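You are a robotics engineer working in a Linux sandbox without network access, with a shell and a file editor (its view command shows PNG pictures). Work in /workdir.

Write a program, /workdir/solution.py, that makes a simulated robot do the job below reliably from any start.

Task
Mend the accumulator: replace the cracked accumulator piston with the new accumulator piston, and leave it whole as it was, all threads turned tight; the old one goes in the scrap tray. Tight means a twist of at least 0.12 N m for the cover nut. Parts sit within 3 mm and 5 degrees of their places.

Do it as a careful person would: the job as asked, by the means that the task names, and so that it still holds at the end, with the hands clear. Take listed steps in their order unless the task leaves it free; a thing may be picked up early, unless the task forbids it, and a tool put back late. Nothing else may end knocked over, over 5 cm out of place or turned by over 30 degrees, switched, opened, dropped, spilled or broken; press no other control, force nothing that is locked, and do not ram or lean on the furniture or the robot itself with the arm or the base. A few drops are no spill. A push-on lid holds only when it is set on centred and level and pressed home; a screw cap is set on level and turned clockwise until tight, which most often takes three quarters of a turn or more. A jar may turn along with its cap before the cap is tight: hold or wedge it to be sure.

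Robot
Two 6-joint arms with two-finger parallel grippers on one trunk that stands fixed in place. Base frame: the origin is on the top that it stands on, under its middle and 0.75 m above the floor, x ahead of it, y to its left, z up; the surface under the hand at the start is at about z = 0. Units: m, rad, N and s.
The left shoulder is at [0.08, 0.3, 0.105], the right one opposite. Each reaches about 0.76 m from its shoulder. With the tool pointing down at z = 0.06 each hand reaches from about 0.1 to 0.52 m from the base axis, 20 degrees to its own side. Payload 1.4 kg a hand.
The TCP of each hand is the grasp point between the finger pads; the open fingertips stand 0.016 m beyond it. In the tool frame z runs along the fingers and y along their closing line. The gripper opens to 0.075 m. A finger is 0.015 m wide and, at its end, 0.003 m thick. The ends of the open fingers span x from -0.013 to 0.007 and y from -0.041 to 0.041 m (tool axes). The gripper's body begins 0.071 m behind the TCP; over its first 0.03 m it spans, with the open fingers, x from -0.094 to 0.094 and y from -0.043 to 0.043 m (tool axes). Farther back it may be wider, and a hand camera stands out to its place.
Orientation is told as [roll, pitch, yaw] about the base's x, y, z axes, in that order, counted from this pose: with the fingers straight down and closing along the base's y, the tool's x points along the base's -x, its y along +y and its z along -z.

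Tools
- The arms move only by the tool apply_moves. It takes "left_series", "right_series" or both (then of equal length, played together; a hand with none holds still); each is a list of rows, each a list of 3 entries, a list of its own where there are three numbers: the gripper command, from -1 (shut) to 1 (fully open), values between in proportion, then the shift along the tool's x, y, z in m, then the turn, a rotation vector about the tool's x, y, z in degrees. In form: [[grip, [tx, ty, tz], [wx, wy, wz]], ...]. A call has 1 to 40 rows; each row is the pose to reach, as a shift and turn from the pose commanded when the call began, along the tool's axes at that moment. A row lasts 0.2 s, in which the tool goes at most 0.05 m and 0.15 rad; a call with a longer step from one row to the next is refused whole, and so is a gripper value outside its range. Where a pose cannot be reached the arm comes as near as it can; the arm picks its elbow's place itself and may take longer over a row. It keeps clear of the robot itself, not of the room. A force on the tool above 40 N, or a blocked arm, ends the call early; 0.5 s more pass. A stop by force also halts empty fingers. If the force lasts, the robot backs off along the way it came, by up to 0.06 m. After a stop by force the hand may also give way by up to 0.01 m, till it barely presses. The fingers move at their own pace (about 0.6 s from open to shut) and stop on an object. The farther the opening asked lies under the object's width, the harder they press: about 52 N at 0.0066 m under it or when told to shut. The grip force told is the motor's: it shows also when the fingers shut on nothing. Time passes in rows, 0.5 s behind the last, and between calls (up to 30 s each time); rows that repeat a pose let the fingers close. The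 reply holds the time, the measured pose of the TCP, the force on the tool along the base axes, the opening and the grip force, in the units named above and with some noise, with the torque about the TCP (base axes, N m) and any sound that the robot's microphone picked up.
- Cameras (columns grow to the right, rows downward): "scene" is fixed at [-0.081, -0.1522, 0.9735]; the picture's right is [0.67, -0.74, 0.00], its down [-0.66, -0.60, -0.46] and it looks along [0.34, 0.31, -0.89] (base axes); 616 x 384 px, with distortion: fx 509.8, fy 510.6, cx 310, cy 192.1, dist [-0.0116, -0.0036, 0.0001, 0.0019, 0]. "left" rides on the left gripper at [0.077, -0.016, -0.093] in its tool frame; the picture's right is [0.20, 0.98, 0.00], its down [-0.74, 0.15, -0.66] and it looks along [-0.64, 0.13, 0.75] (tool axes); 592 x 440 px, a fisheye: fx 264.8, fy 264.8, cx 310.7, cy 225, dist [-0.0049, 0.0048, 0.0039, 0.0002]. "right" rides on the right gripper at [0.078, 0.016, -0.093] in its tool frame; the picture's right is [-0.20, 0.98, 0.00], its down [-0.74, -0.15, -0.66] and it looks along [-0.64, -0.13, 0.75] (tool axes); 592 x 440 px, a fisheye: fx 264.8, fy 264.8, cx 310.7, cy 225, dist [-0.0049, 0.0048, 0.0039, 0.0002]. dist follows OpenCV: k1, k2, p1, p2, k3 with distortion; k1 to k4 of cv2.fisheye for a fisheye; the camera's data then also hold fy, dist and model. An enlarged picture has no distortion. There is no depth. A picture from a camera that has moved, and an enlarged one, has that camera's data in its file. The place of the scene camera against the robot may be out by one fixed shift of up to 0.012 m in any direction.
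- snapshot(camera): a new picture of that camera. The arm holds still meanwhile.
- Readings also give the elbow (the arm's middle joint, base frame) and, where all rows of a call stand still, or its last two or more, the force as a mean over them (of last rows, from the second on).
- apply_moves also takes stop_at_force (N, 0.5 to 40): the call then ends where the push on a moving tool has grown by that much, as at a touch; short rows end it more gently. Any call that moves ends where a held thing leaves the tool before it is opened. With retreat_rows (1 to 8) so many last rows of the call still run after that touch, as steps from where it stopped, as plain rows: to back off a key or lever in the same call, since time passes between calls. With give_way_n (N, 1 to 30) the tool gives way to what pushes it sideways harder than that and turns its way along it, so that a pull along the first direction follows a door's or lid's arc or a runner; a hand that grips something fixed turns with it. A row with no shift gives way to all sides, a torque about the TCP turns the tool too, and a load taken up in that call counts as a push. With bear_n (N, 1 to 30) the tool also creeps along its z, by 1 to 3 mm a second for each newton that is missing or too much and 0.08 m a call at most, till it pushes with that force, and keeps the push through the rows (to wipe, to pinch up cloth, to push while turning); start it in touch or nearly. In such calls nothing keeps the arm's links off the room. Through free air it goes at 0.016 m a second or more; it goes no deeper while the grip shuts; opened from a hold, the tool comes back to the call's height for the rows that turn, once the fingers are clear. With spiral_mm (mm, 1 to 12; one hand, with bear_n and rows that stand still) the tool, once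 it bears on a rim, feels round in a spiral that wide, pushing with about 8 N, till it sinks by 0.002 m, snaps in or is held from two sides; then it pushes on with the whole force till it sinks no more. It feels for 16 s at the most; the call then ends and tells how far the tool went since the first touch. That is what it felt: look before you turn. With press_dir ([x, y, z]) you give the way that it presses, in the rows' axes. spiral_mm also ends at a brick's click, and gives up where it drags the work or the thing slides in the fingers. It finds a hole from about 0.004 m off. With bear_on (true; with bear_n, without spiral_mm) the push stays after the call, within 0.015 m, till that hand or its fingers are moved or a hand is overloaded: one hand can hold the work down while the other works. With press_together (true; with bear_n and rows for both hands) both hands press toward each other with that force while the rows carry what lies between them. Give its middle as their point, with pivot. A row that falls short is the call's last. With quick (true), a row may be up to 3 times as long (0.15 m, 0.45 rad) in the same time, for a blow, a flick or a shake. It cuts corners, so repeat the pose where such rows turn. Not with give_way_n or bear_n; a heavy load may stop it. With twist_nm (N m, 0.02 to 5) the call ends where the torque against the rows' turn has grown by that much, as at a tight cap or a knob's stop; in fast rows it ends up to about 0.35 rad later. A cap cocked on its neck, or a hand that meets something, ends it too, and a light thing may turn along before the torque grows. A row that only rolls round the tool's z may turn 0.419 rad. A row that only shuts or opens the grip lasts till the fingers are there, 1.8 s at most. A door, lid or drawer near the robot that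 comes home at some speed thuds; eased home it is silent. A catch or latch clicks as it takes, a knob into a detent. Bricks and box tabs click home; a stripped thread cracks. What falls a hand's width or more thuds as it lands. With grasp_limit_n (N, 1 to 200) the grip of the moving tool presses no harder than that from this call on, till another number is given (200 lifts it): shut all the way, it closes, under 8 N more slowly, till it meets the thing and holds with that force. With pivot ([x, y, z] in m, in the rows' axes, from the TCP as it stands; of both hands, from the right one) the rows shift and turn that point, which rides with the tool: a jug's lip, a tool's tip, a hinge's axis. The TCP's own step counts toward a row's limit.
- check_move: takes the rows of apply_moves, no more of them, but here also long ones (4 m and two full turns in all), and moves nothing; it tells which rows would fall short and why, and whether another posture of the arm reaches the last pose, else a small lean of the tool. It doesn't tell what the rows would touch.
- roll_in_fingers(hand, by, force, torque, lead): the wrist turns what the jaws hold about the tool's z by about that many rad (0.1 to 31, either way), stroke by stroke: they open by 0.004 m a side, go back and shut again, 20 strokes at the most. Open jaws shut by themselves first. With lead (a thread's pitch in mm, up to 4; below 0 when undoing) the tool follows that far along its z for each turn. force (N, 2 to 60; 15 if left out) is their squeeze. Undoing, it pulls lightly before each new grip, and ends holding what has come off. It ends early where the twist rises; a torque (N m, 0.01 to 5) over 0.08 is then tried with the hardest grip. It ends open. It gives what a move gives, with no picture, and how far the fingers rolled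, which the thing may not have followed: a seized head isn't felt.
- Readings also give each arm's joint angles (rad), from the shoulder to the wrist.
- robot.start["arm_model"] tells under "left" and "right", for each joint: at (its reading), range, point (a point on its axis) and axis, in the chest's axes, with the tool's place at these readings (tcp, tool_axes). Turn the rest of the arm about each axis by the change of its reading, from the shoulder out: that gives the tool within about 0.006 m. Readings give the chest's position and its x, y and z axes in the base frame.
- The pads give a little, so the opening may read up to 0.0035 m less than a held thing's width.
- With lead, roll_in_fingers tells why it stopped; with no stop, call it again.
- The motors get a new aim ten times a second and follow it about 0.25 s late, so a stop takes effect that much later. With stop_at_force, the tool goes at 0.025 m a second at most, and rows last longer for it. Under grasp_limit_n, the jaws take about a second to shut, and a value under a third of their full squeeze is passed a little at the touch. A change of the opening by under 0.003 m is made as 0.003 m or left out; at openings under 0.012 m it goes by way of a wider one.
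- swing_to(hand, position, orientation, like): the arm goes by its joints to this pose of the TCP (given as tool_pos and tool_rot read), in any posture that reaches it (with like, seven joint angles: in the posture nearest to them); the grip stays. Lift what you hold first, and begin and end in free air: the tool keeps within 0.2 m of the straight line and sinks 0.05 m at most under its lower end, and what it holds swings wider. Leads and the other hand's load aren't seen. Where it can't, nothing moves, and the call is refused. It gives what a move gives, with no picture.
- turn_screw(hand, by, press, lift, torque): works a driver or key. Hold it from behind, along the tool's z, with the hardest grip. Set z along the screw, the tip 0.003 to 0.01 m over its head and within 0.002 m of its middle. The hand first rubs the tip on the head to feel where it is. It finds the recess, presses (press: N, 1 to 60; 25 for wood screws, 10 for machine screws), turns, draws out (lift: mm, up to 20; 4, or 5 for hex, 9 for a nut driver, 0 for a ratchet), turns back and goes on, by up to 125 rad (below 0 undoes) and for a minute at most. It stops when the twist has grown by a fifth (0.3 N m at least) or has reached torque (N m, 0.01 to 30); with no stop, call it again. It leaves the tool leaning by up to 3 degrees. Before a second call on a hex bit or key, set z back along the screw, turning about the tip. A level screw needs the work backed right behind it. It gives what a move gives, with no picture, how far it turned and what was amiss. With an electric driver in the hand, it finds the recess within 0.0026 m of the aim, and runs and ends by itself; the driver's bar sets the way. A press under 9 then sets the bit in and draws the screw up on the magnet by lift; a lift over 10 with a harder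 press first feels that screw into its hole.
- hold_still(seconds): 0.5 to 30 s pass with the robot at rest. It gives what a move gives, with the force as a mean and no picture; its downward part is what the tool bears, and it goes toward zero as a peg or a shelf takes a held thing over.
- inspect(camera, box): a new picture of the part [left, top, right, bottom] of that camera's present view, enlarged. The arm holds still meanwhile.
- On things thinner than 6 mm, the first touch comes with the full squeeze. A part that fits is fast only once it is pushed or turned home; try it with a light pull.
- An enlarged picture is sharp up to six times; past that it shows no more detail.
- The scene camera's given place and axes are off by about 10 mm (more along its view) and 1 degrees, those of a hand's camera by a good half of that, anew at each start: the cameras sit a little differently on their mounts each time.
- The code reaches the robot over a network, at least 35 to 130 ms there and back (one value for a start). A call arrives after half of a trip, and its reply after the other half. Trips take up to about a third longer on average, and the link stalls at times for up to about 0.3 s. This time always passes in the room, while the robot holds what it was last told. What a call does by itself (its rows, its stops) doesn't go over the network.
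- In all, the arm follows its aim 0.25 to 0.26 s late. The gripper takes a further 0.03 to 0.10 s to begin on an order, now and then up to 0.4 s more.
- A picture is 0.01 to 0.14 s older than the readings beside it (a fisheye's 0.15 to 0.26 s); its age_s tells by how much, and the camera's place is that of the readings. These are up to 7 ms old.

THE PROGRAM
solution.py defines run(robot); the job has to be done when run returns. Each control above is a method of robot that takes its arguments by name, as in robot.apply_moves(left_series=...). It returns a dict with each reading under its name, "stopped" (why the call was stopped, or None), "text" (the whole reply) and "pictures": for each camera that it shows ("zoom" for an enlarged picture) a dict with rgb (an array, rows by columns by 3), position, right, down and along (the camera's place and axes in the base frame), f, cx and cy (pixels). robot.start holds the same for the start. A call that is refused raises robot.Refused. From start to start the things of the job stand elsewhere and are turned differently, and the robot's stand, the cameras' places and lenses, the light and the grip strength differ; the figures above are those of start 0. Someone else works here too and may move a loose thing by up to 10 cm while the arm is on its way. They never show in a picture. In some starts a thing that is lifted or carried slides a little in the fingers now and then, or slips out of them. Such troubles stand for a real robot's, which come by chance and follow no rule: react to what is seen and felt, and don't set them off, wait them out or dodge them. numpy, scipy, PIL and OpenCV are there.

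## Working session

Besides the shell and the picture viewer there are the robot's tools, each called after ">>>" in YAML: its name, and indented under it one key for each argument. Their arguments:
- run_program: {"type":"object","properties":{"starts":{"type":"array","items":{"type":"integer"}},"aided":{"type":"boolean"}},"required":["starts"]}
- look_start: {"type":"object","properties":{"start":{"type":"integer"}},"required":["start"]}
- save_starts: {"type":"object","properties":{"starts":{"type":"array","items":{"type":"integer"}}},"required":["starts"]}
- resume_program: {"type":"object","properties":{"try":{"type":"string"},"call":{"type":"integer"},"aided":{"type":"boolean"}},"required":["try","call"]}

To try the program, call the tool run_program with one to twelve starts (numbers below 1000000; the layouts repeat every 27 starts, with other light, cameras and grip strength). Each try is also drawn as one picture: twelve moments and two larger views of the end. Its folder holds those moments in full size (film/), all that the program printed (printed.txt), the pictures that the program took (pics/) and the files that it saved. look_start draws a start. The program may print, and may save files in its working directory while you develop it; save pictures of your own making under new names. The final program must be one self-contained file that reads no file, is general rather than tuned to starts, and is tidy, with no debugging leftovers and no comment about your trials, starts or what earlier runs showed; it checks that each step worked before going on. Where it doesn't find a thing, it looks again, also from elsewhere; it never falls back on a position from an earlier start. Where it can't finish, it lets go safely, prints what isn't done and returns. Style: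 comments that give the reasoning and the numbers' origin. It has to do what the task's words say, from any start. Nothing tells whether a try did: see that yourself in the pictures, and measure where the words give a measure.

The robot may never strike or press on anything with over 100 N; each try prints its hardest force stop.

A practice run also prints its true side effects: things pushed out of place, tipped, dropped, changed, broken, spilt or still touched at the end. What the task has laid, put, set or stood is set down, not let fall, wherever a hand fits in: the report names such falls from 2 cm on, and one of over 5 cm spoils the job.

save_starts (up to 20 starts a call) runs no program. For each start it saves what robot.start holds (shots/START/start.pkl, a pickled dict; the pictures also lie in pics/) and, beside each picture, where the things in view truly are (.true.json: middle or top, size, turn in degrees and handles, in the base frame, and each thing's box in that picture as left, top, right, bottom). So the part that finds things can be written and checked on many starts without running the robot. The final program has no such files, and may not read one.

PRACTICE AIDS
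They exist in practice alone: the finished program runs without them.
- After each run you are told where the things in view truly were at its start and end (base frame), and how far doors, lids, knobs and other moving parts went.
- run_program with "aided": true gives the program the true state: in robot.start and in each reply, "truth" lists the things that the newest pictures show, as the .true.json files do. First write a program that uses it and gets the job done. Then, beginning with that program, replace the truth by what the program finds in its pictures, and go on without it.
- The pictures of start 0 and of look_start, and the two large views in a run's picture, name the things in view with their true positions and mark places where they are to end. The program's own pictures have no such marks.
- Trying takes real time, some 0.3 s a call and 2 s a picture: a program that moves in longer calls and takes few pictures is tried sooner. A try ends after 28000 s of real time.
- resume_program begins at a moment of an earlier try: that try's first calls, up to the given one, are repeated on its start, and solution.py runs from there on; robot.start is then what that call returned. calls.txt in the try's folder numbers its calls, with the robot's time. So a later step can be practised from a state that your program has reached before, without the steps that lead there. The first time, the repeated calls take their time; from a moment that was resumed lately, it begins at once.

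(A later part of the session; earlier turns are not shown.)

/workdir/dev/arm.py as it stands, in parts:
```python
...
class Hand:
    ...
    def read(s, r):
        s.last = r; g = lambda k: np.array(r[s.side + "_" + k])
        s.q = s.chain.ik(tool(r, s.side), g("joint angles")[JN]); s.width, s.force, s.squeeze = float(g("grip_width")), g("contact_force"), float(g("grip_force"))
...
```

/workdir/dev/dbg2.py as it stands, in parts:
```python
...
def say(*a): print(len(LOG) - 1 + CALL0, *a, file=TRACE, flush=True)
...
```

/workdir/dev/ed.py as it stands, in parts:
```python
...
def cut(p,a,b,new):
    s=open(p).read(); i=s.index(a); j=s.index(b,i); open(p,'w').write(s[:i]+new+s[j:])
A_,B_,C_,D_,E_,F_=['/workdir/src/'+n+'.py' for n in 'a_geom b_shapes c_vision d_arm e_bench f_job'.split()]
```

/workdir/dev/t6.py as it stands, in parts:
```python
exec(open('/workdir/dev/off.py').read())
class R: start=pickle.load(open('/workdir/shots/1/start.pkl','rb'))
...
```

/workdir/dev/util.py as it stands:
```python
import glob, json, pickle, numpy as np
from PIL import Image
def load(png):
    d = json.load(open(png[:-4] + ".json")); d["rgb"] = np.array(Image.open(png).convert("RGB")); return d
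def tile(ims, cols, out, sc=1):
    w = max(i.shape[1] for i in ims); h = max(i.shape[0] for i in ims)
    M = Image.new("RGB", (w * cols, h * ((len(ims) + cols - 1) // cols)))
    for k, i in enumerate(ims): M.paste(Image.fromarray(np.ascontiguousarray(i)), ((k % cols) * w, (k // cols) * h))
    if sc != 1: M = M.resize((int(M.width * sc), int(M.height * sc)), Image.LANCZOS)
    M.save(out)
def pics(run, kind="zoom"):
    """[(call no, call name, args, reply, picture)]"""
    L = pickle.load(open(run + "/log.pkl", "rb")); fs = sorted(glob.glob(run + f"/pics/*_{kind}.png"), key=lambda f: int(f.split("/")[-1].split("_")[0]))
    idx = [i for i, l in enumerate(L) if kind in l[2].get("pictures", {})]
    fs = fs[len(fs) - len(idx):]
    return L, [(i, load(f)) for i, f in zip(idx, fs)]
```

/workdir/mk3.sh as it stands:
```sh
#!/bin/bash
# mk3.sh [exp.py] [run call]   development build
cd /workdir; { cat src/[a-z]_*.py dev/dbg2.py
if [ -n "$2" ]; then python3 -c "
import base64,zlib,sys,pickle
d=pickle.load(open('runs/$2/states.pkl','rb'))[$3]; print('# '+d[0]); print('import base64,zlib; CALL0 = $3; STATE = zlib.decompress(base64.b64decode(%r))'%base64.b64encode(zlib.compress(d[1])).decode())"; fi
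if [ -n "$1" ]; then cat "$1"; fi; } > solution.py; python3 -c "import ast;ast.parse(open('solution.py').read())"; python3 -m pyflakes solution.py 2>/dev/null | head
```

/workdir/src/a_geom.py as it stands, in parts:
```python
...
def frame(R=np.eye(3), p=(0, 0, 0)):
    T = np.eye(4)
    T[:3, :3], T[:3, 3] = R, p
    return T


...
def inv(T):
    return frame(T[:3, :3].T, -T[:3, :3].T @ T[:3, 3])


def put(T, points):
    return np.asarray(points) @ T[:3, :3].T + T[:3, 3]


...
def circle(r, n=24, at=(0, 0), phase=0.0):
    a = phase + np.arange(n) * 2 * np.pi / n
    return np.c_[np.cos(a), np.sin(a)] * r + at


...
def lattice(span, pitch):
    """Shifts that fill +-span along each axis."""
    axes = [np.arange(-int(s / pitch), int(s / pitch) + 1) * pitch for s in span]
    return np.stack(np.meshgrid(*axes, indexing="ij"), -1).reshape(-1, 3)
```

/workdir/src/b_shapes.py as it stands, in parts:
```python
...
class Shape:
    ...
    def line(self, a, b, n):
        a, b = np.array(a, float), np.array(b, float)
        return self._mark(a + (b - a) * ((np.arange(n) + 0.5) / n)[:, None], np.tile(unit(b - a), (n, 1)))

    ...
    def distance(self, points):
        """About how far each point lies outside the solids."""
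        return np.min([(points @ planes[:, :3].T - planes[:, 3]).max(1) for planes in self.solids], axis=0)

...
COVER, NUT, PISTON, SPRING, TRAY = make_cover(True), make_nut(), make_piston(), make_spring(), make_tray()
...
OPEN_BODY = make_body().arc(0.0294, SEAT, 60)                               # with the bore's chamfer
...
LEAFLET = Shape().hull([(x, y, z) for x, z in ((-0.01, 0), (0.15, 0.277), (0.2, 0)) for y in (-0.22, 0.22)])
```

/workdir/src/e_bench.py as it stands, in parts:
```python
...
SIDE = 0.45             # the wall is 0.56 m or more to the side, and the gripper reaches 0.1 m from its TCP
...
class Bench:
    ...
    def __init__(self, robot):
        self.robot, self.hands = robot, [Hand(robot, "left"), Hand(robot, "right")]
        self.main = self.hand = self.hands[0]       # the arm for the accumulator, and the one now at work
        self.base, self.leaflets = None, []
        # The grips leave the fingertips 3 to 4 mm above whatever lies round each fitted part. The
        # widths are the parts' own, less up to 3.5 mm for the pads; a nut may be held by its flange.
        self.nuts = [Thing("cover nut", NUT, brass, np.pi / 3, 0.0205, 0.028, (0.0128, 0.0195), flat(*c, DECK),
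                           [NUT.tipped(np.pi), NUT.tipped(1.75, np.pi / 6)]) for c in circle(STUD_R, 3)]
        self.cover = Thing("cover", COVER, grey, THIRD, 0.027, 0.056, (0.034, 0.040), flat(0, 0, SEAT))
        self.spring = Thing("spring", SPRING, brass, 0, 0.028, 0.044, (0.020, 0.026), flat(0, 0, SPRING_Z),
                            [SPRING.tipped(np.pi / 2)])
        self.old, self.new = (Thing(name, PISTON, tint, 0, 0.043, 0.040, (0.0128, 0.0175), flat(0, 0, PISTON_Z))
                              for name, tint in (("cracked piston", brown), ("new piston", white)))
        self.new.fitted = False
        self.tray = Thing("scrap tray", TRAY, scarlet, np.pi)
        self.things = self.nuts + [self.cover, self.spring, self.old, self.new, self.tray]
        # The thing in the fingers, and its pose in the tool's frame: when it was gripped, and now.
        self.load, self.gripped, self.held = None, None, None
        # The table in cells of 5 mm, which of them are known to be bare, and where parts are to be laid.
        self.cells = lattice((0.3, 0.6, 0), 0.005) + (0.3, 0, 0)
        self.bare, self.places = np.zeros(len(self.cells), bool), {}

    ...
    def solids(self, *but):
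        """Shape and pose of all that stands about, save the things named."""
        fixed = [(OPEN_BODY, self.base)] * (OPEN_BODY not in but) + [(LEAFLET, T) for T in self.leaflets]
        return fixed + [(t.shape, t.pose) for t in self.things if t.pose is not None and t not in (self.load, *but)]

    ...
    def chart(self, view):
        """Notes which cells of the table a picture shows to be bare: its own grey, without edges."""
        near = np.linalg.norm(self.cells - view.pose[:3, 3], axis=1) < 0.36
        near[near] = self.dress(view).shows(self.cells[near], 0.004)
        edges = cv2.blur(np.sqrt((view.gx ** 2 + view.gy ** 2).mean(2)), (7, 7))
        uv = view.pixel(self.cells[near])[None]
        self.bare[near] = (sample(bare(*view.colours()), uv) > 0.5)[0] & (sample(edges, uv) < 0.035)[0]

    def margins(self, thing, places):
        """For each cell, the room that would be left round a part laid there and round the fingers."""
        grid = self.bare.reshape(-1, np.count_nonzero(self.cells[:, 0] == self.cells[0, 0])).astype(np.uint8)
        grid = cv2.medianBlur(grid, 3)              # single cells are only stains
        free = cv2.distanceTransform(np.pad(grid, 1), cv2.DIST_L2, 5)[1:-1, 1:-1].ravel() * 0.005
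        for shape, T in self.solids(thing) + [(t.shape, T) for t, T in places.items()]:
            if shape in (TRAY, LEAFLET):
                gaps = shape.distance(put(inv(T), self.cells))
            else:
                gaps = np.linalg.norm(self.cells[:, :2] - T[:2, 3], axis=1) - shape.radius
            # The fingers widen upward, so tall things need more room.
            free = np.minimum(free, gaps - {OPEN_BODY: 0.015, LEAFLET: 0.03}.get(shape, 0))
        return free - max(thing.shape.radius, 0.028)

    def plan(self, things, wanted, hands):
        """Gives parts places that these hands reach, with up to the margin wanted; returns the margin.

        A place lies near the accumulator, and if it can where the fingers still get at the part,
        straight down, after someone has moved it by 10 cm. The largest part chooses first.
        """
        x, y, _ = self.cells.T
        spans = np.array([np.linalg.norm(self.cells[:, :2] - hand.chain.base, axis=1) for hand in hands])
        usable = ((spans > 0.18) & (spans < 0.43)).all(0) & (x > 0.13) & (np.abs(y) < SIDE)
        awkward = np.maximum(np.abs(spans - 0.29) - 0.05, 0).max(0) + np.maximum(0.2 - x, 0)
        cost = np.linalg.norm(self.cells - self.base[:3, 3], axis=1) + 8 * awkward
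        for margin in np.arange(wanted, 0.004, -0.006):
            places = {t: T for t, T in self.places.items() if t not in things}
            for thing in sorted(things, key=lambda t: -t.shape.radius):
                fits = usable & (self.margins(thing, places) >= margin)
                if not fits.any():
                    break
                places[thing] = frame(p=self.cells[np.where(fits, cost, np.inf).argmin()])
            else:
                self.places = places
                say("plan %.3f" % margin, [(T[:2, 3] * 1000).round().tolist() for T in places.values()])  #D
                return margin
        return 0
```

```bash
cd /workdir; sed -n 311,600p src/f_job.py; cat dev/dbg2.py dev/x_survey.py
```

```text
        hand, thing = self.hand, self.load
        hand.move(hand.pose)
        thing.pose, self.load = hand.pose @ self.held, None
        hand.grip(thing.opening)
        self.go(raised(hand.pose, 0.03), pace=0.01)

    def lower(self, goal, most=0.025):
        """Feels for the surface that the load meets at that pose or up to most below it, and lets go there."""
        self.reach(raised(goal, 0.014), 0.0015)
        for depth in np.arange(-0.001, most, 0.005):
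            short = self.press(goal, depth)
            say("   set down", depth, "short %.1f" % (short * 1000), self.hand.reply[self.hand.side + "_contact_force"])  #D
            if short > 0.003:
                break
        self.let_go()

    def set_down(self, place):
        """Stands the load on the table or in the tray; True if it is then seen there."""
        goal, thing = self.hold_over(place), self.load
        self.travel(raised(goal, 0.03))
        self.measure(self.hand.look(put(self.hand.pose @ self.held, thing.shape.middle), thing.shape.radius + 0.03))
        self.lower(self.carrying(place, heading(goal)))
        thing.level = place[2, 3]
        thing.pose = flat(*thing.pose[:2, 3], thing.level, yaw_of(thing.pose))
        return self.spot(thing, 0.015)

    def lay(self, thing, *helpers):
        """Lays a part on its planned place, if that is still free, or on one that the helpers reach too."""
        for _ in range(4):
            if helpers or thing not in self.places:
                self.scout([thing], 0.035, *helpers)
            place = self.places.pop(thing)
            view = self.look_at(place[:3, 3], 0.13)
            if view:
                self.chart(view)
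            margin = self.margins(thing, {})[np.linalg.norm(self.cells - place[:3, 3], axis=1).argmin()]
            say("   place margin %.3f" % margin)  #D
            if margin > 0.003:
                if not self.set_down(place):
                    self.find(thing)
                return
        raise Stuck(f"there is no room for the {thing.name}")

    def scrap(self, thing):
        """Stands a part in the middle of the tray."""
        for _ in range(4):
            self.find(self.tray)
            self.travel(raised(self.hold_over(raised(self.tray.pose, TRAY_FLOOR)), 0.06))
            if self.spot(self.tray, 0.015):
                break
        else:
            raise Stuck("the scrap tray does not stay put")
        if not (self.set_down(flat(*self.tray.pose[:2, 3], TRAY_FLOOR)) and self.spot(self.tray, 0.015)):
            raise Lost("is not seen in the tray")

    def insert(self, thing, mouth, yaws=None):
        """Brings the load over its seat by sight, and lowers it past the mouth (a height) till it sits.

        Depth along the line of sight is the least sure, so after a miss it tries to both sides of that first.
        """
        hand, seat = self.hand, self.base @ thing.seat
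        rest = FREE if thing in self.nuts else seat[2, 3]

        def thirds():
            """The headings at which the cover's holes meet the studs, first the one that puts it back as it was."""
            return [heading(seat @ flat(0, 0, 0, k * THIRD) @ inv(self.held)) for k in range(3)]

        def goal(z, shift=(0, 0)):
            facing = min(thirds(), key=lambda a: abs(wrap(a - yaw))) if thing is self.cover else yaw
            return self.carrying(flat(*seat[:2, 3], z, yaw) @ flat(*shift), facing)

        yaw = heading(self.hold_over(flat(*seat[:2, 3], mouth + 0.005), thirds() if thing is self.cover else yaws))
        self.travel(goal(TRAVEL))
        self.sight()
        for shift in np.array([(0, 0), (0, 0), (1, 0), (-1, 0), (0, 1), (0, -1), (2, 0), (-2, 0)]) * 0.0012:
            for _ in range(3):
                self.reach(goal(mouth + 0.004, shift), 0.0005)
                self.sight()
                off = (hand.pose - goal(mouth + 0.004, shift))[:3, 3]
                say("   off", (off * 1000).round(1))  #D
                if np.linalg.norm(off[:2]) < 0.0006:
                    break
            self.press(goal(mouth, shift))
            foot = (hand.pose @ self.held)[2, 3]
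            say("   entered to %.1f" % ((mouth - foot) * 1000), hand.reply[hand.side + "_contact_force"])  #D
            if foot < mouth - 0.0025:
                self.press(goal(rest), 0.003)
                self.sight()
                foot = (hand.pose @ self.held)[2, 3]
                say("   above its seat %.1f" % ((foot - rest) * 1000), hand.reply[hand.side + "_contact_force"])  #D
                if foot < rest + 0.0025:
                    return
            hand.move(raised(hand.pose, mouth + 0.008 - foot), pace=0.006, swing=0.1)
        raise Lost("does not go into its place")

    def fit_part(self, thing, mouth):
        self.insert(thing, mouth)
        self.let_go()
        thing.pose = self.base @ thing.seat
        thing.fitted = self.at_seat(self.sight(), thing)
        if not thing.fitted:
            raise Lost("does not sit in its place")

    # ---- the nuts

    def window(self, nut, flats):
        """The two ends (yaws) of the longest stroke that the arm has at a stud, best with the pads on flats."""
        p = put(self.base, nut.seat[:3, 3]) + (0, 0, nut.grip)
        bearing = self.hand.chain.bearing(p)
        # The wrist rolls 2.06 rad either way. Strokes are whole sixths of a turn, which keeps the flats in line.
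        strokes = [(low, span) for span in (np.pi, THIRD, np.pi / 3) for low in np.arange(-1.9, 1.9 - span, 0.1)]
        for low, span in sorted(strokes, key=lambda s: 4 * abs(wrap(bearing + s[0] - flats, np.pi / 3))
                                + 0.5 * abs(s[0] + s[1] / 2) - 3 * s[1]):
            if self.reaches(stance(p, bearing + low), stance(p, bearing + low + span)):
                say("   window", np.degrees([low, span, wrap(bearing + low - flats, np.pi / 3)]).round())  #D
                return bearing + low, bearing + low + span
        raise Stuck("the hand has no room to turn a nut")

    def come_down_on(self, nut, yaw):
        """From just over a nut: sees how high it stands, and shuts on it."""
        hand = self.hand
        for _ in range(3):
            if self.at_seat(self.sight(), nut):
                p = np.r_[put(self.base, nut.seat[:3, 3])[:2], nut.pose[2, 3] + nut.grip]
                self.reach(stance(p + (0, 0, 0.013), yaw), 0.002)
                hand.move(stance(p, yaw), pace=0.008)
                say("   down", ((hand.pose[:3, 3] - p) * 1000).round(1))  #D
                if hand.pose[2, 3] < p[2] + 0.003 and self.shut(nut):
                    return p
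            self.go(stance(put(self.base, nut.seat[:3, 3]) + (0, 0, nut.grip + 0.025), yaw), pace=0.01, exact=True)
        raise Lost("was not met on its stud")

    def roll_back(self, nut, p, start, end):
        """Opens, and goes back for the next stroke high enough for the fingers to pass the cover's boss."""
        self.load = None
        self.hand.grip(nut.opening)
        if self.hand.adrift:
            self.travel(stance(p + (0, 0, 0.013), start))
        else:
            self.go(stance(p + (0, 0, 0.013), end), stance(p + (0, 0, 0.013), start), swing=0.33, exact=True)

    def unscrew(self, nut):
        """Undoes a nut stroke by stroke, and ends holding it above its stud."""
        hand = self.hand
        hand.grip(nut.opening)
        low, high = self.window(nut, yaw_of(nut.pose))
        self.travel(stance(nut.pose[:3, 3] + (0, 0, nut.grip + 0.025), low))
        rise = PITCH * (high - low) / (2 * np.pi)
        for _ in range(int(1.5 * (FREE - DECK) / rise)):
            p = self.come_down_on(nut, low)
            hand.move(stance(p + (0, 0, rise), high), swing=0.3)
            if nut.pose[2, 3] + rise > FREE - 0.002:
                # A pull of 6 mm is some 10 N: a nut still on the thread lets the readings rise by 1 mm.
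                start = hand.pose
                hand.move(raised(start, 0.006))
                say("   pull %.1f" % ((hand.pose - start)[2, 3] * 1000))  #D
                if hand.pose[2, 3] > start[2, 3] + 0.003:
                    return self.lift()
                hand.move(start)
            self.roll_back(nut, p, low, high)
        raise Stuck("a nut does not come off")

    def tight(self):
        """After a stop on torque: whether the nut stands a steady twist well over the 0.12 N m asked."""
        hand = self.hand
        for _ in range(4):
            # The wrist's own friction makes up as much as 0.12 N m of the reading.
            twist = hand.reply[hand.side + "_moment"][2]
            say("   twist", twist)  #D
            if twist > 0.32:
                hand.twist(-twist / WRIST)
                return True
            hand.twist(np.clip((0.4 - twist) / WRIST, 0.02, 0.09))
        return False

    def screw_on(self, nut):
        """Sets the nut in the fingers on its stud and turns it down tight."""
        hand = self.hand
        low, high = self.window(nut, hand.chain.bearing(put(self.base, nut.seat[:3, 3])) + np.pi / 2)
        self.insert(nut, STUD_TOP, [high])
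        nut.fitted, nut.pose = True, hand.pose @ self.held
        drop = PITCH * (high - low) / (2 * np.pi)
        p = np.r_[put(self.base, nut.seat[:3, 3])[:2], hand.pose[2, 3] - 0.001]
        for _ in range(int(1.6 * (FREE - DECK) / drop)):
            # A fast stroke would run 0.35 rad past the stop, so the last ones are slow.
            close = nut.pose[2, 3] - drop < DECK + 0.0013
            ended = not hand.move(stance(p - (0, 0, drop), low), swing=0.13 if close else 0.3, twist_nm=TWIST)
            done = ended and nut.pose[2, 3] - drop < DECK + 0.002 and self.tight()
            self.roll_back(nut, p, high, low)
            if done:
                self.at_seat(self.sight(), nut)
                return
            p = self.come_down_on(nut, high)
        self.roll_back(nut, p, high, high)
        raise Lost("does not turn tight")

    # ---- the whole

    def fetch(self, thing):
        """Takes a part from wherever it is; the cracked piston with as much lean as the arm needs at the tray."""
        least = 0
        if thing is self.old and self.tray.pose is not None:
            p = self.tray.centre + (0, 0, thing.grip + 0.012)
            least = next((a for a in LEANS if self.hand.holds(stance(p, self.hand.chain.bearing(p), a))), 0)
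        if not thing.fitted:
            self.pick_up(thing, least)
        elif thing in self.nuts:
            self.unscrew(thing)
        else:
            self.take_out(thing, least)

    def recover(self, thing):
        """After a part has got away: notes whether it has stayed in its seat, or fallen back into it."""
        self.hand.grip(thing.opening)
        thing.fitted = False
        if self.hand is self.main and apart(thing.pose, self.base @ thing.seat) < 0.03:
            thing.fitted = self.at_seat(self.behold(), thing)

    def shift(self, thing, put_away):
        """Takes a part and puts it away. It begins anew if the part gets lost, and with the other arm if it must."""
        hand = self.main
        for _ in range(7):
            try:
                if self.load:
                    stage("relay " + thing.name, self)  #D
                    self.lay(thing, *[hand] * (hand is not self.hand))
                self.use(hand)
                stage("take " + thing.name, self)  #D
                self.fetch(thing)
                stage("put " + thing.name, self)  #D
                # Fitting takes the main arm and an upright grip, for a nut an exact one. Else it is gripped anew.
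                lean = np.arccos(min(1, -self.held[2, 2]))
                if thing is self.old or (hand is self.main and lean < (0.08 if thing in self.nuts else 0.3)):
                    return put_away(thing)
                hand = self.main
            except Beyond as what:
                print(f"For the {self.hand.side} arm, {what}.")
                hand = next(other for other in self.hands if other is not self.hand)
            except Lost as what:
                print(f"The {thing.name} {what}.")
                stage("lost " + thing.name, self)  #D
                if not self.load:
                    self.recover(thing)
        raise Stuck(f"the {thing.name} did not get there in seven goes")

    def steps(self):
        """The job's steps, each with its name."""
        def step_for(name, thing, put_away):
            return name, lambda: self.shift(thing, put_away)

        return [("finding the accumulator", self.survey),
                *(step_for("undoing a cover nut", nut, self.lay) for nut in self.nuts),
                step_for("taking off the cover", self.cover, self.lay),
                step_for("taking out the spring", self.spring, self.lay),
                step_for("scrapping the cracked piston", self.old, self.scrap),
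                step_for("fitting the new piston", self.new, lambda part: self.fit_part(part, SEAT)),
                step_for("fitting the spring", self.spring, lambda part: self.fit_part(part, PISTON_Z + 0.044)),
                step_for("fitting the cover", self.cover, lambda part: self.fit_part(part, STUD_TOP)),
                *(step_for("tightening a cover nut", nut, self.screw_on) for nut in self.nuts)]

    def wind_up(self):
        """Sets down what is still in the fingers, at the worst on whatever is below, and draws the arm back."""
        troubles = Stuck, Lost, self.robot.Refused
        for put_away in (self.lay, lambda _: self.lower(self.hand.pose, TRAVEL + 0.03)):
            if self.load and not self.load.fitted:
                with suppress(*troubles):
                    put_away(self.load)
        with suppress(*troubles):
            if self.load:
                self.let_go()
            self.park(self.hand)


def run(robot):
    job = Job(robot)
    steps = job.steps()
    for k, (name, action) in enumerate(steps):
        try:
            action()
        except (Stuck, Lost, robot.Refused) as trouble:
            print(f"Stopped while {name}: {trouble}. Not done:", "; ".join(name for name, _ in steps[k:]))
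            break
    else:
        print("The accumulator is mended and the cracked piston is in the scrap tray.")
    job.wind_up()
    stage("end", job)  #D

# ---- development aids
import pickle, traceback, time as _time
np.set_printoptions(precision=4, suppress=True, linewidth=160)
LOG, TRACE, CALL0, SHOWN = [], open("trace.txt", "w"), 0, 0
def mm(T): return " ".join("%.1f" % x for x in np.r_[T[:3, 3] * 1000, np.degrees(gap(T)[3:])])
def say(*a): print(len(LOG) - 1 + CALL0, *a, file=TRACE, flush=True)
def note(tag, rating, T):
    say("     ", tag, "%.2f/%.2f" % (rating, SHOWN), mm(T)); LOG[-1][2].setdefault("notes", []).append((tag, rating, T))
def freeze(job):
    def enc(o):
        if isinstance(o, Shape): return ("#shape", [k for k in ("NUT", "COVER", "SPRING", "PISTON", "TRAY") if globals()[k] is o][0])
        if callable(o): return ("#shape", o.__name__)
        if isinstance(o, Thing): return ("#thing", job.things.index(o))
        if isinstance(o, Hand): return ("#hand", o.side)
        if isinstance(o, dict): return ("#dict", [(enc(k), enc(v)) for k, v in o.items()])
        if isinstance(o, list): return [enc(x) for x in o]
        return o
    hands = {h.side: {k: ({a: b for a, b in v.items() if a != "pictures"} if k == "reply" else {**v, "rgb": np.zeros(v["rgb"].shape[:2] + (0,))} if k == "lens" else v.__dict__ if k == "chain" else v) for k, v in h.__dict__.items() if k != "robot"} for h in job.hands}
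    return pickle.dumps((enc({k: v for k, v in job.__dict__.items() if k not in ("cells", "robot")}), [enc(t.__dict__) for t in job.things], hands))
def thaw(robot, data):
    state, things, hands = pickle.loads(data); H = {}
    for side, d in hands.items():
        h = H[side] = Hand.__new__(Hand); h.__dict__.update(d); h.robot = robot; h.chain = Chain.__new__(Chain); h.chain.__dict__.update(d["chain"])
    keep = globals()["Hand"]; globals()["Hand"] = lambda r, s: H[s]; job = Job(robot); globals()["Hand"] = keep; T = list(job.things)
    def dec(o):
        if isinstance(o, tuple) and o and isinstance(o[0], str) and o[0][0] == "#":
            return globals()[o[1]] if o[0] == "#shape" else T[o[1]] if o[0] == "#thing" else H[o[1]] if o[0] == "#hand" else {dec(k): dec(v) for k, v in o[1]}
        if isinstance(o, list): return [dec(x) for x in o]
        return o
    for t, d in zip(T, things):
        d = dec(d); t.__dict__.update({k: v for k, v in d.items() if k in ("pose", "fitted", "level")})
    job.__dict__.update(dec(state))
    return job
STATES = {}
def stage(tag, job):
    t = next((l[2]["time"] for l in LOG[::-1] if "time" in l[2]), 0)
    say("==", tag, "t", t); STATES[len(LOG) - 1 + CALL0] = (tag, freeze(job)); pickle.dump(STATES, open("states.pkl", "wb"))
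class Rec:
    def __init__(s, r):
        s._r = r; s.start = r.start; s.Refused = r.Refused; LOG.append(("start", {}, s._strip(r.start))); s.last = {}
    def _strip(s, d):
        return {k: ({c: {a: b for a, b in p.items() if a != "rgb"} for c, p in v.items()} if k == "pictures" else v) for k, v in d.items()}
    def __getattr__(s, n):
        def f(**kw):
            try:
                r = getattr(s._r, n)(**kw)
            except s.Refused as e:
                LOG.append((n, kw, {"refused": str(e)})); say("   !! refused", n, e); raise
            LOG.append((n, kw, s._strip(r)))
            for l in r["text"].split("\n"):
                if n != "check_move" and any(k in l for k in ("out of reach", "stopped", "sound", "heard")) or (n == "swing_to" and ":" not in l[:22]): say("   !!", l[:170])
            ts = [t for t in r.get("truth") or [] if "centre" in t and any(k in t["name"] for k in ("accumulator", "nut", "narrow", "tray"))]
            new = {(t["name"], tuple(t["centre"]), t["yaw"], t["tilt"]) for t in ts}
            if n == "inspect":
                for k in sorted(new - set(s.last)): say("         true", k[0], (np.array(k[1]) * 1000).round().astype(int).tolist(), k[2], k[3]); s.last[k] = 1
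            return r
        return f
_look = Hand.look
def _look2(self, at, radius):
    v = _look(self, at, radius); LOG[-1][2].update(view=v.pose, hand=self.pose, width=self.width); return v
Hand.look = _look2
_fingers = make_fingers
def make_fingers(w):
    s = _fingers(w); s.w = w; return s
def shape_name(s): return getattr(s, "w", None) if hasattr(s, "w") else [k for k in ("NUT", "COVER", "SPRING", "PISTON", "TRAY", "STEM", "BOSS", "OPEN_BODY", "CLOSED_BODY", "LEAFLET") if globals()[k] is s][0]
_search = search
def search(view, shape, poses, shifts, pitch, sigma, tint=None, alone=True, tries=3):
    T, r = _search(view, shape, poses, shifts, pitch, sigma, tint, alone, tries)
    pts = put(T, view.outline(shape, T)[0]); global SHOWN; SHOWN = view.shows(pts).mean() if len(pts) else 0
    LOG[-1][2].setdefault("searches", []).append(dict(pose=view.pose, blockers=[(shape_name(s), B) for s, B in view.blockers], shape=shape_name(shape), poses=poses, shifts=shifts.astype(np.float32) if len(shifts) < 40000 else None, pitch=pitch, sigma=sigma, tint=tint and tint.__name__, alone=alone, tries=tries, T=T, rating=r, shown=SHOWN))
    return T, r
_run = run
def run(robot):
    try:
        main(Rec(robot))
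    except Exception:
        print(traceback.format_exc()[-900:]); say(traceback.format_exc())
    finally:
        pickle.dump(LOG, open("log.pkl", "wb")); TRACE.close()
def main(robot): _run(robot)
def main(robot):
    job = Job(robot); job.survey(); stage("surveyed", job)
    say("main", job.main.side)
    for nut in job.nuts: job.window(nut, yaw_of(nut.pose))
    try: job.hand.opening = 0.048; job.approach(job.new, LEANS)
    except Beyond as e: say("BEYOND new", e)
    p = job.tray.centre + (0, 0, job.old.grip + 0.012)
    least = next((a for a in LEANS if job.hand.holds(stance(p, job.hand.chain.bearing(p), a))), 0)
    job.load = job.old; job.held = inv(job.old.grasp(0, least)) @ job.old.pose
    try: T = job.hold_over(raised(job.tray.pose, TRAY_FLOOR)); say("tray lean", least, "span", job.hand.chain.span(p), job.hand.chain.polar(T))
    except Beyond as e: say("BEYOND tray", least, e)
```

```bash
cd /workdir; cat dev/off.py; for s in 5 8 19 25 11; do echo == $s; grep -v "true\|leeway" runs/027_start$s/trace.txt | cut -c1-170; done; ls runs/027_start5
```

```text
# offline replay helpers: rebuild views of logged searches
import sys, glob, os; sys.path.insert(0,'/workdir/dev')
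from util import *
for f in sorted(glob.glob('/workdir/src/[a-f]_*.py')): exec(open(f).read())
np.set_printoptions(precision=4, suppress=True, linewidth=170)
def mm(T): return " ".join("%.1f" % x for x in np.r_[T[:3, 3] * 1000, np.degrees(gap(T)[3:])])
def say(*a): pass
def note(*a): pass
def shape_of(n): return make_fingers(n) if isinstance(n,float) else globals()[n]
def view_of(pic, s):
    v=View(pic, s['pose']); v.blockers=[(shape_of(n),T) for n,T in s['blockers']]; return v
def draw(view, items, scale=1.5):
    im = cv2.resize(view.rgb, None, fx=scale, fy=scale, interpolation=cv2.INTER_CUBIC)
    for shape, T, col in items:
        P, D = shape.edges(put(inv(T), view.pose[:3, 3]))
        for u in view.pixel(put(T, P)):
            if np.abs(u).max() < 5000: cv2.circle(im, tuple((((u + .5) * scale - .5) * 16).astype(int).tolist()), 14, col, -1, cv2.LINE_AA, 4)
    return im
== 5
3 scene leaflet 0.82 366.5 175.4 0.0 0.0 0.0 1.1
3 scene leaflet 0.60 537.5 -446.2 0.0 0.0 0.0 2.9
3 scene acc 0.77 188.1 174.4 -0.8 -0.0 0.0 1.0
3 scene scrap tray 0.93 273.7 -2.2 -1.0 -0.0 0.0 -88.6
3 scene new piston 0.77 211.1 309.9 -0.5 -0.0 -0.0 -0.0
11 calibrate 0.99 7.4 -2.5 -7.5 0.3 0.2 -0.1
14 anchor 0.72 -8.8 -2.9 -0.3 -1.3 0.5 2.5
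14    offsets [ 0.015  0.007 -0.004  0.008  0.022 -0.02  -0.006  0.003  0.008] 181.8 177.0 0.0 0.0 0.0 1.4
16       sight 0.64/0.92 -0.1 0.3 -0.5 -0.0 -0.0 -0.1
22 plan 0.005 [[135.0, 30.0], [275.0, 110.0], [275.0, 245.0], [175.0, -60.0], [195.0, -100.0]]
25 plan 0.005 [[135.0, 30.0], [275.0, 110.0], [275.0, 245.0], [270.0, 365.0], [270.0, 290.0]]
28 plan 0.005 [[135.0, 30.0], [275.0, 110.0], [270.0, 415.0], [275.0, 245.0], [270.0, 370.0]]
28 == surveyed t 67.4
28 main left
29    window [-86. 180.  -2.]
58    window [40. 60. -1.]
59    window [-109.  180.    9.]
61    approach 30 lean 0.00
62 tray lean 0.0 span 0.36441310035768576 [-0.9607  0.3644  0.047  -0.      0.      0.    ]
== 8
3 scene leaflet 1.00 344.7 152.0 0.0 0.0 0.0 -7.4
3 scene leaflet 0.49 651.2 -352.3 0.0 0.0 0.0 -2.3
3 scene acc 0.79 193.5 23.1 -0.6 0.0 0.0 -0.3
3 scene scrap tray 0.96 106.7 -147.3 -0.6 0.0 0.0 10.5
3 scene new piston 0.83 95.8 140.5 -0.1 -0.0 -0.0 -0.0
12 calibrate 0.98 4.5 -10.3 -5.1 -0.1 0.1 0.1
15 anchor 0.77 -10.4 3.6 -2.0 -0.5 -0.3 3.5
15    offsets [ 0.012  0.002 -0.008  0.016 -0.    -0.034 -0.014  0.006  0.014] 179.7 29.4 0.0 0.0 0.0 0.5
17       sight 0.68/0.90 -0.8 -1.3 1.1 -0.4 0.1 -0.2
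29 plan 0.005 [[230.0, 425.0], [235.0, 130.0], [245.0, 175.0], [335.0, 445.0], [195.0, 150.0]]
29 == surveyed t 65.9
29 main left
30    window [-74. 180. -12.]
31    window [-109.  180.    3.]
32    window [-103.  180.    3.]
34    approach 30 lean 0.00
35 tray lean 0.12 span 0.4437145981237216 [-1.4916  0.4423  0.0469  0.     -0.12    0.    ]
== 19
3 scene leaflet 0.99 433.4 19.3 0.0 0.0 0.0 6.3
3 scene leaflet 0.63 486.6 -629.0 0.0 0.0 0.0 2.9
3 scene acc 0.80 234.9 -22.4 1.5 -0.0 -0.0 1.0
3 scene scrap tray 0.95 323.4 -205.7 0.6 -0.0 -0.0 90.5
3 scene new piston 0.96 110.2 -52.6 0.3 -0.0 0.0 -0.0
11 calibrate 0.98 3.4 -5.1 4.2 -0.2 -0.0 0.3
14 anchor 0.70 10.5 -11.3 1.5 -2.6 -0.5 1.6
14    offsets [-0.004  0.    -0.001 -0.031 -0.032  0.017  0.009  0.004  0.007] 244.1 -18.1 0.0 0.0 0.0 1.4
16       sight 0.68/0.91 -0.4 0.3 -0.4 -0.1 0.1 -0.1
28 Traceback (most recent call last):
  File "solution.py", line 1805, in run
    main(Rec(robot))
    ~~~~^^^^^^^^^^^^
  File "solution.py", line 1812, in main
    job = Job(robot); job.survey(); stage("surveyed", job)
                      ~~~~~~~~~~^^
  File "solution.py", line 1276, in survey
    self.scout(self.nuts + [self.cover, self.spring], 0.035)
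    ~~~~~~~~~~^^^^^^^^^^^^^^^^^^^^^^^^^^^^^^^^^^^^^^^^^^^^^^
  File "solution.py", line 1288, in scout
    raise Stuck("there is no room to lay a part down")
<run_path>.Stuck: there is no room to lay a part down

== 25
3 scene leaflet 1.00 391.8 167.5 0.0 0.0 0.0 -4.0
3 scene leaflet 0.46 414.5 -545.7 0.0 0.0 0.0 -0.6
3 scene acc 0.81 183.3 62.4 -0.5 0.0 0.0 -0.3
3 scene scrap tray 0.97 157.7 -133.2 -0.4 0.0 0.0 -50.8
3 scene new piston 0.79 220.0 236.1 0.2 -0.0 -0.0 -0.0
12 calibrate 0.99 5.8 -4.4 -8.0 0.9 0.1 -0.2
15 anchor 0.76 -0.0 14.3 -0.6 -1.0 0.8 0.3
15    offsets [ 0.012  0.009 -0.01   0.01   0.019  0.006  0.002  0.016 -0.001] 185.2 78.9 0.0 0.0 0.0 -0.4
17       sight 0.72/0.92 -1.4 0.6 0.2 0.3 0.0 0.0
29 plan 0.011 [[275.0, 410.0], [270.0, 165.0], [285.0, 215.0], [305.0, 260.0], [305.0, 310.0]]
29 == surveyed t 66.3
29 main left
30    window [-74. 180.  -5.]
31    window [-109.  180.   11.]
32    window [-109.  180.    2.]
33    approach -0 lean 0.00
34 tray lean 0.12 span 0.42845379327493804 [-1.3368  0.427   0.0469  0.     -0.12    0.    ]
== 11
3 scene leaflet 1.00 407.1 80.8 0.0 0.0 0.0 9.7
3 scene leaflet 0.60 485.7 -532.4 0.0 0.0 0.0 1.1
3 scene acc 0.86 246.0 76.8 0.0 0.0 -0.0 -0.7
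3 scene scrap tray 0.97 185.5 -71.9 0.2 0.0 -0.0 63.4
3 scene new piston 0.90 116.2 98.8 0.0 0.0 -0.0 -0.0
11 calibrate 0.99 -3.2 -5.1 -5.2 0.4 0.4 -0.0
14 anchor 0.73 -9.9 -12.3 -0.8 -2.3 -2.0 1.1
14    offsets [-0.007  0.008 -0.003  0.047  0.001 -0.019 -0.02   0.004  0.007] 226.3 80.7 0.0 0.0 0.0 -0.3
16       sight 0.65/0.92 -0.3 -0.8 0.2 -0.1 0.1 -0.0
28 plan 0.017 [[280.0, 405.0], [265.0, 205.0], [390.0, 390.0], [255.0, 265.0], [445.0, 400.0]]
28 == surveyed t 67.7
28 main left
29    window [-74. 180.   1.]
30    window [-74. 180.  -5.]
31    window [-109.  180.    9.]
32    approach -0 lean 0.00
33 tray lean 0.0 span 0.38358305535124054 [-1.2886  0.3836  0.047  -0.      0.     -0.    ]
calls.txt
film
film.png
log.pkl
pics
printed.txt
solution.py
states.pkl
trace.txt
```

```bash
cd /workdir; cat dev/util.py; cat > dev/chart.py <<'EOF'
exec(open('/workdir/dev/off.py').read())
ims=[]
for run in sys.argv[1:]:
    st=pickle.load(open(f'/workdir/runs/{run}/states.pkl','rb'))
    k=sorted(st)[0 if 'x' not in os.environ else int(os.environ['x'])]
    state,things,hands=pickle.loads(st[k][1])
    d=dict(state[1])
    cells=lattice((0.3,0.6,0),0.005)+(0.3,0,0)
    n=np.count_nonzero(cells[:,0]==cells[0,0])
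    g=d['bare'].reshape(-1,n)
    S=3
    im=cv2.cvtColor(cv2.resize((g*200+40).astype(np.uint8)[::-1,::-1],None,fx=S,fy=S,interpolation=cv2.INTER_NEAREST),cv2.COLOR_GRAY2RGB)
    px=lambda p:(int((0.6-p[1])/0.005*S),int((0.6-p[0])/0.005*S))
    cv2.circle(im,px(d['base'][:3,3]),int(0.065/0.005*S),(0,0,255),1)
    for T in d['leaflets']:
        a,b=put(T,[(0,-0.21,0),(0,0.21,0)]); cv2.line(im,px(a),px(b),(0,160,0),2)
    for t in things:
        t=dict(t[1])
        if t['pose'] is not None: cv2.circle(im,px(t['pose'][:3,3]),4,(255,0,0),-1)
    for _,T in d['places'][1]: cv2.circle(im,px(T[:3,3]),6,(255,0,255),2)
    for y in (0.3,-0.3):
        for r in (0.18,0.43): cv2.circle(im,px((0.06,y)),int(r/0.005*S),(200,120,0),1)
    cv2.putText(im,run,(5,15),0,0.5,(255,255,0),1)
    ims.append(im)
while len(ims)%2: ims.append(ims[0]*0)
Image.fromarray(np.vstack([np.hstack(ims[i:i+2]) for i in range(0,len(ims),2)])).save('/workdir/v/chart.png')
EOF
python3 dev/chart.py 027_start5 027_start8 027_start25 027_start11 027_start10 027_start12
```

```text
import glob, json, pickle, numpy as np
from PIL import Image
def load(png):
    d = json.load(open(png[:-4] + ".json")); d["rgb"] = np.array(Image.open(png).convert("RGB")); return d
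def tile(ims, cols, out, sc=1):
    w = max(i.shape[1] for i in ims); h = max(i.shape[0] for i in ims)
    M = Image.new("RGB", (w * cols, h * ((len(ims) + cols - 1) // cols)))
    for k, i in enumerate(ims): M.paste(Image.fromarray(np.ascontiguousarray(i)), ((k % cols) * w, (k // cols) * h))
    if sc != 1: M = M.resize((int(M.width * sc), int(M.height * sc)), Image.LANCZOS)
    M.save(out)
def pics(run, kind="zoom"):
    """[(call no, call name, args, reply, picture)]"""
    L = pickle.load(open(run + "/log.pkl", "rb")); fs = sorted(glob.glob(run + f"/pics/*_{kind}.png"), key=lambda f: int(f.split("/")[-1].split("_")[0]))
    idx = [i for i, l in enumerate(L) if kind in l[2].get("pictures", {})]
    fs = fs[len(fs) - len(idx):]
    return L, [(i, load(f)) for i, f in zip(idx, fs)]
```

View /workdir/v/chart.png

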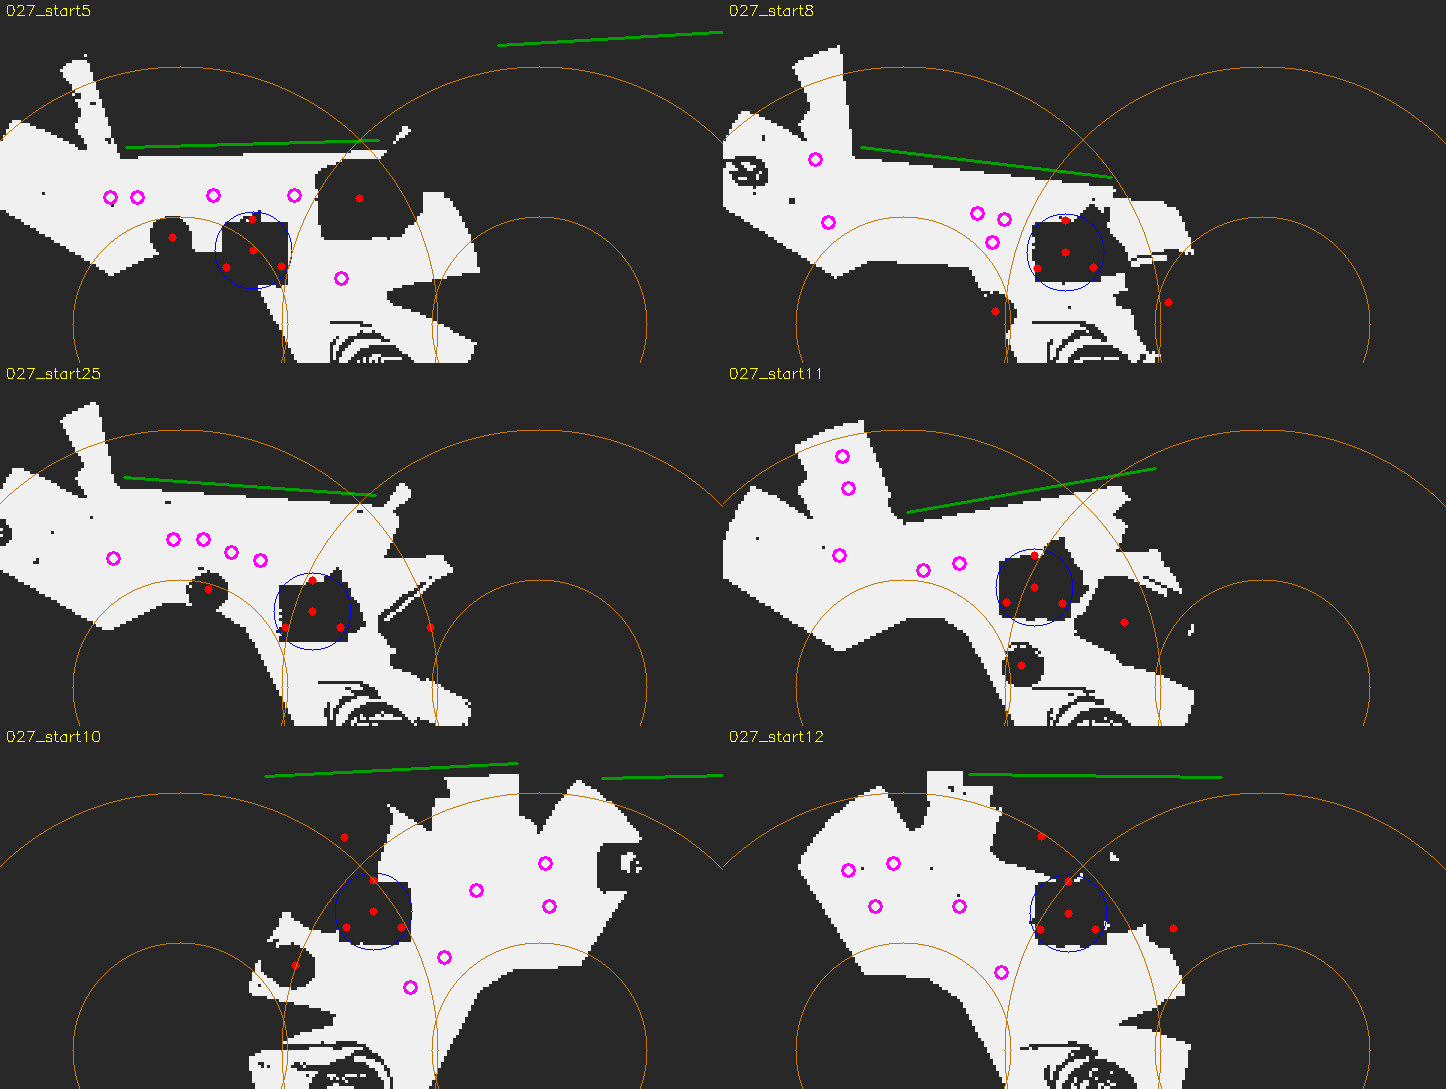

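```bash
cd /workdir; ls runs | grep 025 | tr '\n' ' '; grep -h window runs/025_start5/trace.txt runs/02[0-4]_start5/trace.txt 2>/dev/null; cat dev/ed.py; python3 - <<'EOF'
import pickle
L=pickle.load(open('/workdir/runs/027_start5/log.pkl','rb'))
for i in range(30,59): print(i, L[i][0], L[i][2]['text'][:210].replace('\n',' | '))
EOF
```

```text
025_start1 025_start11 025_start12 025_start13 025_start15 025_start18 025_start2 025_start3 025_start4 025_start6 025_start7 025_start8 30    window [-84. 180.]
29    window [-84. 180.]
130    window [41. 60.]
385    window [-112.  180.]
def sub(p, *pairs):
    s=open(p).read()
    for a,b in zip(pairs[::2],pairs[1::2]):
        assert s.count(a)==1,(p,a,s.count(a))
        s=s.replace(a,b)
    open(p,'w').write(s)
def cut(p,a,b,new):
    s=open(p).read(); i=s.index(a); j=s.index(b,i); open(p,'w').write(s[:i]+new+s[j:])
A_,B_,C_,D_,E_,F_=['/workdir/src/'+n+'.py' for n in 'a_geom b_shapes c_vision d_arm e_bench f_job'.split()]
30 check_move left hand would fall short: row 19, 20, 21, 22, 23, 24, 25, 26, 27, 28, 29, 30, 31 (row 19: the arm would meet the robot's body; short by 0.001 m and 0.14 rad; another posture of the arm reaches the last pose)
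31 check_move left hand would fall short: row 19, 20, 21, 22, 23, 24, 25, 26, 27, 28, 29, 30, 31 (row 19: the arm would meet the robot's body; short by 0.001 m and 0.244 rad; another posture of the arm reaches the last pose)
32 check_move left hand would fall short: row 18, 19, 20, 21, 22, 23, 24, 25, 26, 27, 28, 29, 30, 31, 32 (row 18: the arm would meet the robot's body; short by 0.001 m and 0.244 rad; another posture of the arm reaches the la
33 check_move left hand would fall short: row 18, 19, 20, 21, 22, 23, 24, 25, 26, 27, 28, 29, 30, 31, 32 (row 18: the arm would meet the robot's body; short by 0.001 m and 0.157 rad; another posture of the arm reaches the la
34 check_move left hand would fall short: row 16, 21, 22, 23, 24, 25, 26, 27, 28, 29, 30, 31, 32 (row 16: the arm would meet the robot's body; short by 0.004 m and 0.0 rad; another posture of the arm reaches the last pose)
35 check_move left hand would fall short: row 17, 18, 23, 24, 25, 26, 27, 28, 29, 30, 31, 32, 33 (row 17: the arm would meet the robot's body; short by 0.007 m and 0.0 rad; another posture of the arm reaches the last pose)
36 check_move left hand would fall short: row 17, 18, 19, 23, 24, 25, 26, 27, 28, 29, 30, 31, 32, 33 (row 17: the arm would meet the robot's body; short by 0.015 m and 0.0 rad; another posture of the arm reaches the last pos
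37 check_move left hand would fall short: row 19, 20, 21, 22, 23, 24, 25, 26, 27 (row 19: the arm would meet the robot's body; short by 0.001 m and 0.192 rad; another posture of the arm reaches the last pose)
38 check_move left hand would fall short: row 19, 20, 21, 22, 23, 24, 25, 26, 27 (row 19: the arm would meet the robot's body; short by 0.001 m and 0.279 rad; another posture of the arm reaches the last pose)
39 check_move left hand would fall short: row 13, 14, 15, 16, 17, 18, 19, 20, 21, 22, 23, 24, 25 (row 13: the arm would meet the robot's body; short by 0.014 m and 0.0 rad; another posture of the arm reaches the last pose)
40 check_move left hand would fall short: row 13, 14, 15, 16, 17, 18, 19, 20, 21, 22, 23, 24, 25 (row 13: the arm would meet the robot's body; short by 0.01 m and 0.0 rad; another posture of the arm reaches the last pose)
41 check_move left hand would fall short: row 18, 19, 20, 21, 22, 23, 24, 25, 26, 27, 28 (row 18: the arm would meet the robot's body; short by 0.001 m and 0.262 rad; another posture of the arm reaches the last pose)
42 check_move left hand would fall short: row 18, 19, 20, 21, 22, 23, 24, 25, 26, 27 (row 18: the arm would meet the robot's body; short by 0.0 m and 0.087 rad; another posture of the arm reaches the last pose)
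43 check_move left hand would fall short: row 13, 14, 15, 16, 17, 18, 19, 20, 21, 22, 23, 24, 25 (row 13: the arm would meet the robot's body; short by 0.009 m and 0.0 rad; another posture of the arm reaches the last pose)
44 check_move left hand would fall short: row 13, 14, 15, 16, 17, 18, 19, 20, 21, 22 (row 13: the arm would meet the robot's body; short by 0.02 m and 0.0 rad; another posture of the arm reaches the last pose)
45 check_move left hand would fall short: row 17, 18, 19, 20, 21, 22, 23, 24, 25, 26 (row 17: the arm would meet the robot's body; short by 0.0 m and 0.175 rad; another posture of the arm reaches the last pose)
46 check_move left hand would fall short: row 18, 19, 20, 21, 22, 23, 24, 25, 26, 27, 28 (row 18: the arm would meet the robot's body; short by 0.001 m and 0.175 rad; another posture of the arm reaches the last pose)
47 check_move left hand would fall short: row 13, 14, 15, 16, 17, 18, 19, 20, 21, 22, 23, 24, 25 (row 13: the arm would meet the robot's body; short by 0.006 m and 0.0 rad; another posture of the arm reaches the last pose)
48 check_move left hand would fall short: row 17, 18, 19, 20, 21, 22, 23, 24, 25, 26 (row 17: the arm would meet the robot's body; short by 0.0 m and 0.279 rad; another posture of the arm reaches the last pose)
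49 check_move left hand would fall short: row 16, 21, 22, 23, 24, 25, 26, 27, 28 (row 16: the arm would meet the robot's body; short by 0.004 m and 0.0 rad; another posture of the arm reaches the last pose)
50 check_move left hand would fall short: row 15, 16, 17, 18, 19, 20, 21, 22, 23, 24, 25 (row 15: the arm would meet the robot's body; short by 0.001 m and 0.297 rad; another posture of the arm reaches the last pose)
51 check_move left hand would fall short: row 15, 16, 17, 18, 19, 20, 21, 22, 23, 24, 25 (row 15: the arm would meet the robot's body; short by 0.001 m and 0.175 rad; another posture of the arm reaches the last pose)
52 check_move left hand would fall short: row 16, 17, 18, 19, 20, 21, 22, 23, 24, 25, 26 (row 16: the arm would meet the robot's body; short by 0.0 m and 0.07 rad; another posture of the arm reaches the last pose)
53 check_move left hand would fall short: row 17, 18, 22, 23, 24, 25, 26, 27, 28, 29 (row 17: the arm would meet the robot's body; short by 0.007 m and 0.0 rad; another posture of the arm reaches the last pose)
54 check_move left hand would fall short: row 17, 18, 19, 23, 24, 25, 26, 27, 28, 29 (row 17: the arm would meet the robot's body; short by 0.015 m and 0.0 rad; another posture of the arm reaches the last pose)
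55 check_move left hand would fall short: row 13, 14, 15, 16, 17, 18, 19, 20, 21, 22 (row 13: the arm would meet the robot's body; short by 0.014 m and 0.0 rad; another posture of the arm reaches the last pose)
56 check_move left hand would fall short: row 13, 14, 15, 16, 17, 18, 19, 20, 21, 22 (row 13: the arm would meet the robot's body; short by 0.01 m and 0.0 rad; another posture of the arm reaches the last pose)
57 check_move left hand would fall short: row 19, 20, 21, 22, 23, 24 (row 19: the arm would meet the robot's body; short by 0.0 m and 0.07 rad; another posture of the arm reaches the last pose)
58 check_move every row is in reach
```

```bash
cd /workdir; python3 - <<'EOF'
exec(open('/workdir/dev/ed.py').read())
cut(E_, "        free = cv2.distanceTransform(np.pad(grid, 1)", "@@@END@@@" , "") if False else None
s=open(E_).read()
i=s.index("        free = cv2.distanceTransform(np.pad(grid, 1)")
s=s[:i]+'''        free = cv2.distanceTransform(np.pad(grid, 1), cv2.DIST_L2, 5)[1:-1, 1:-1].ravel() * 0.005
        free = free - thing.shape.radius
        for shape, T in self.solids(thing) + [(t.shape, T) for t, T in places.items()]:
            if shape in (TRAY, LEAFLET):
                gaps = shape.distance(put(inv(T), self.cells))
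            else:
                gaps = np.linalg.norm(self.cells[:, :2] - T[:2, 3], axis=1) - shape.radius
            # The open fingers take 28 mm, and the hand widens upward, so beside tall things it takes more.
            free = np.minimum(free, gaps - max(thing.shape.radius, 0.043 if shape in (OPEN_BODY, LEAFLET) else 0.028))
        return free

    def plan(self, things, wanted, hands):
        """Gives parts places that these hands reach, with up to the margin wanted; returns the least margin.

        A place lies near the accumulator, and if it can where the fingers still get at the part,
        straight down, after someone has moved it by 10 cm. The largest part chooses first.
        """
        x, y, _ = self.cells.T
        spans = np.array([np.linalg.norm(self.cells[:, :2] - hand.chain.base, axis=1) for hand in hands])
        usable = ((spans > 0.18) & (spans < 0.43)).all(0) & (x > 0.13) & (np.abs(y) < SIDE)
        awkward = np.maximum(np.abs(spans - 0.29) - 0.05, 0).max(0) + np.maximum(0.2 - x, 0)
        cost = np.linalg.norm(self.cells - self.base[:3, 3], axis=1) + 8 * awkward
        for most in np.arange(wanted, 0.004, -0.006):
            places, least = {t: T for t, T in self.places.items() if t not in things}, most
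            for thing in sorted(things, key=lambda t: -t.shape.radius):
                margins = np.where(usable, self.margins(thing, places), -1).clip(max=most)
                best = (cost - 40 * margins).argmin()       # 1 mm of margin is worth a detour of 4 cm
                places[thing], least = frame(p=self.cells[best]), min(least, margins[best])
            if least > max(0.4 * most, 0.004):
                self.places = places
                say("plan %.3f" % least, [(T[:2, 3] * 1000).round().tolist() for T in places.values()])  #D
                return least
        return 0
'''
open(E_,'w').write(s)
EOF
./mk3.sh dev/x_survey.py
```

```text
(no output)
```

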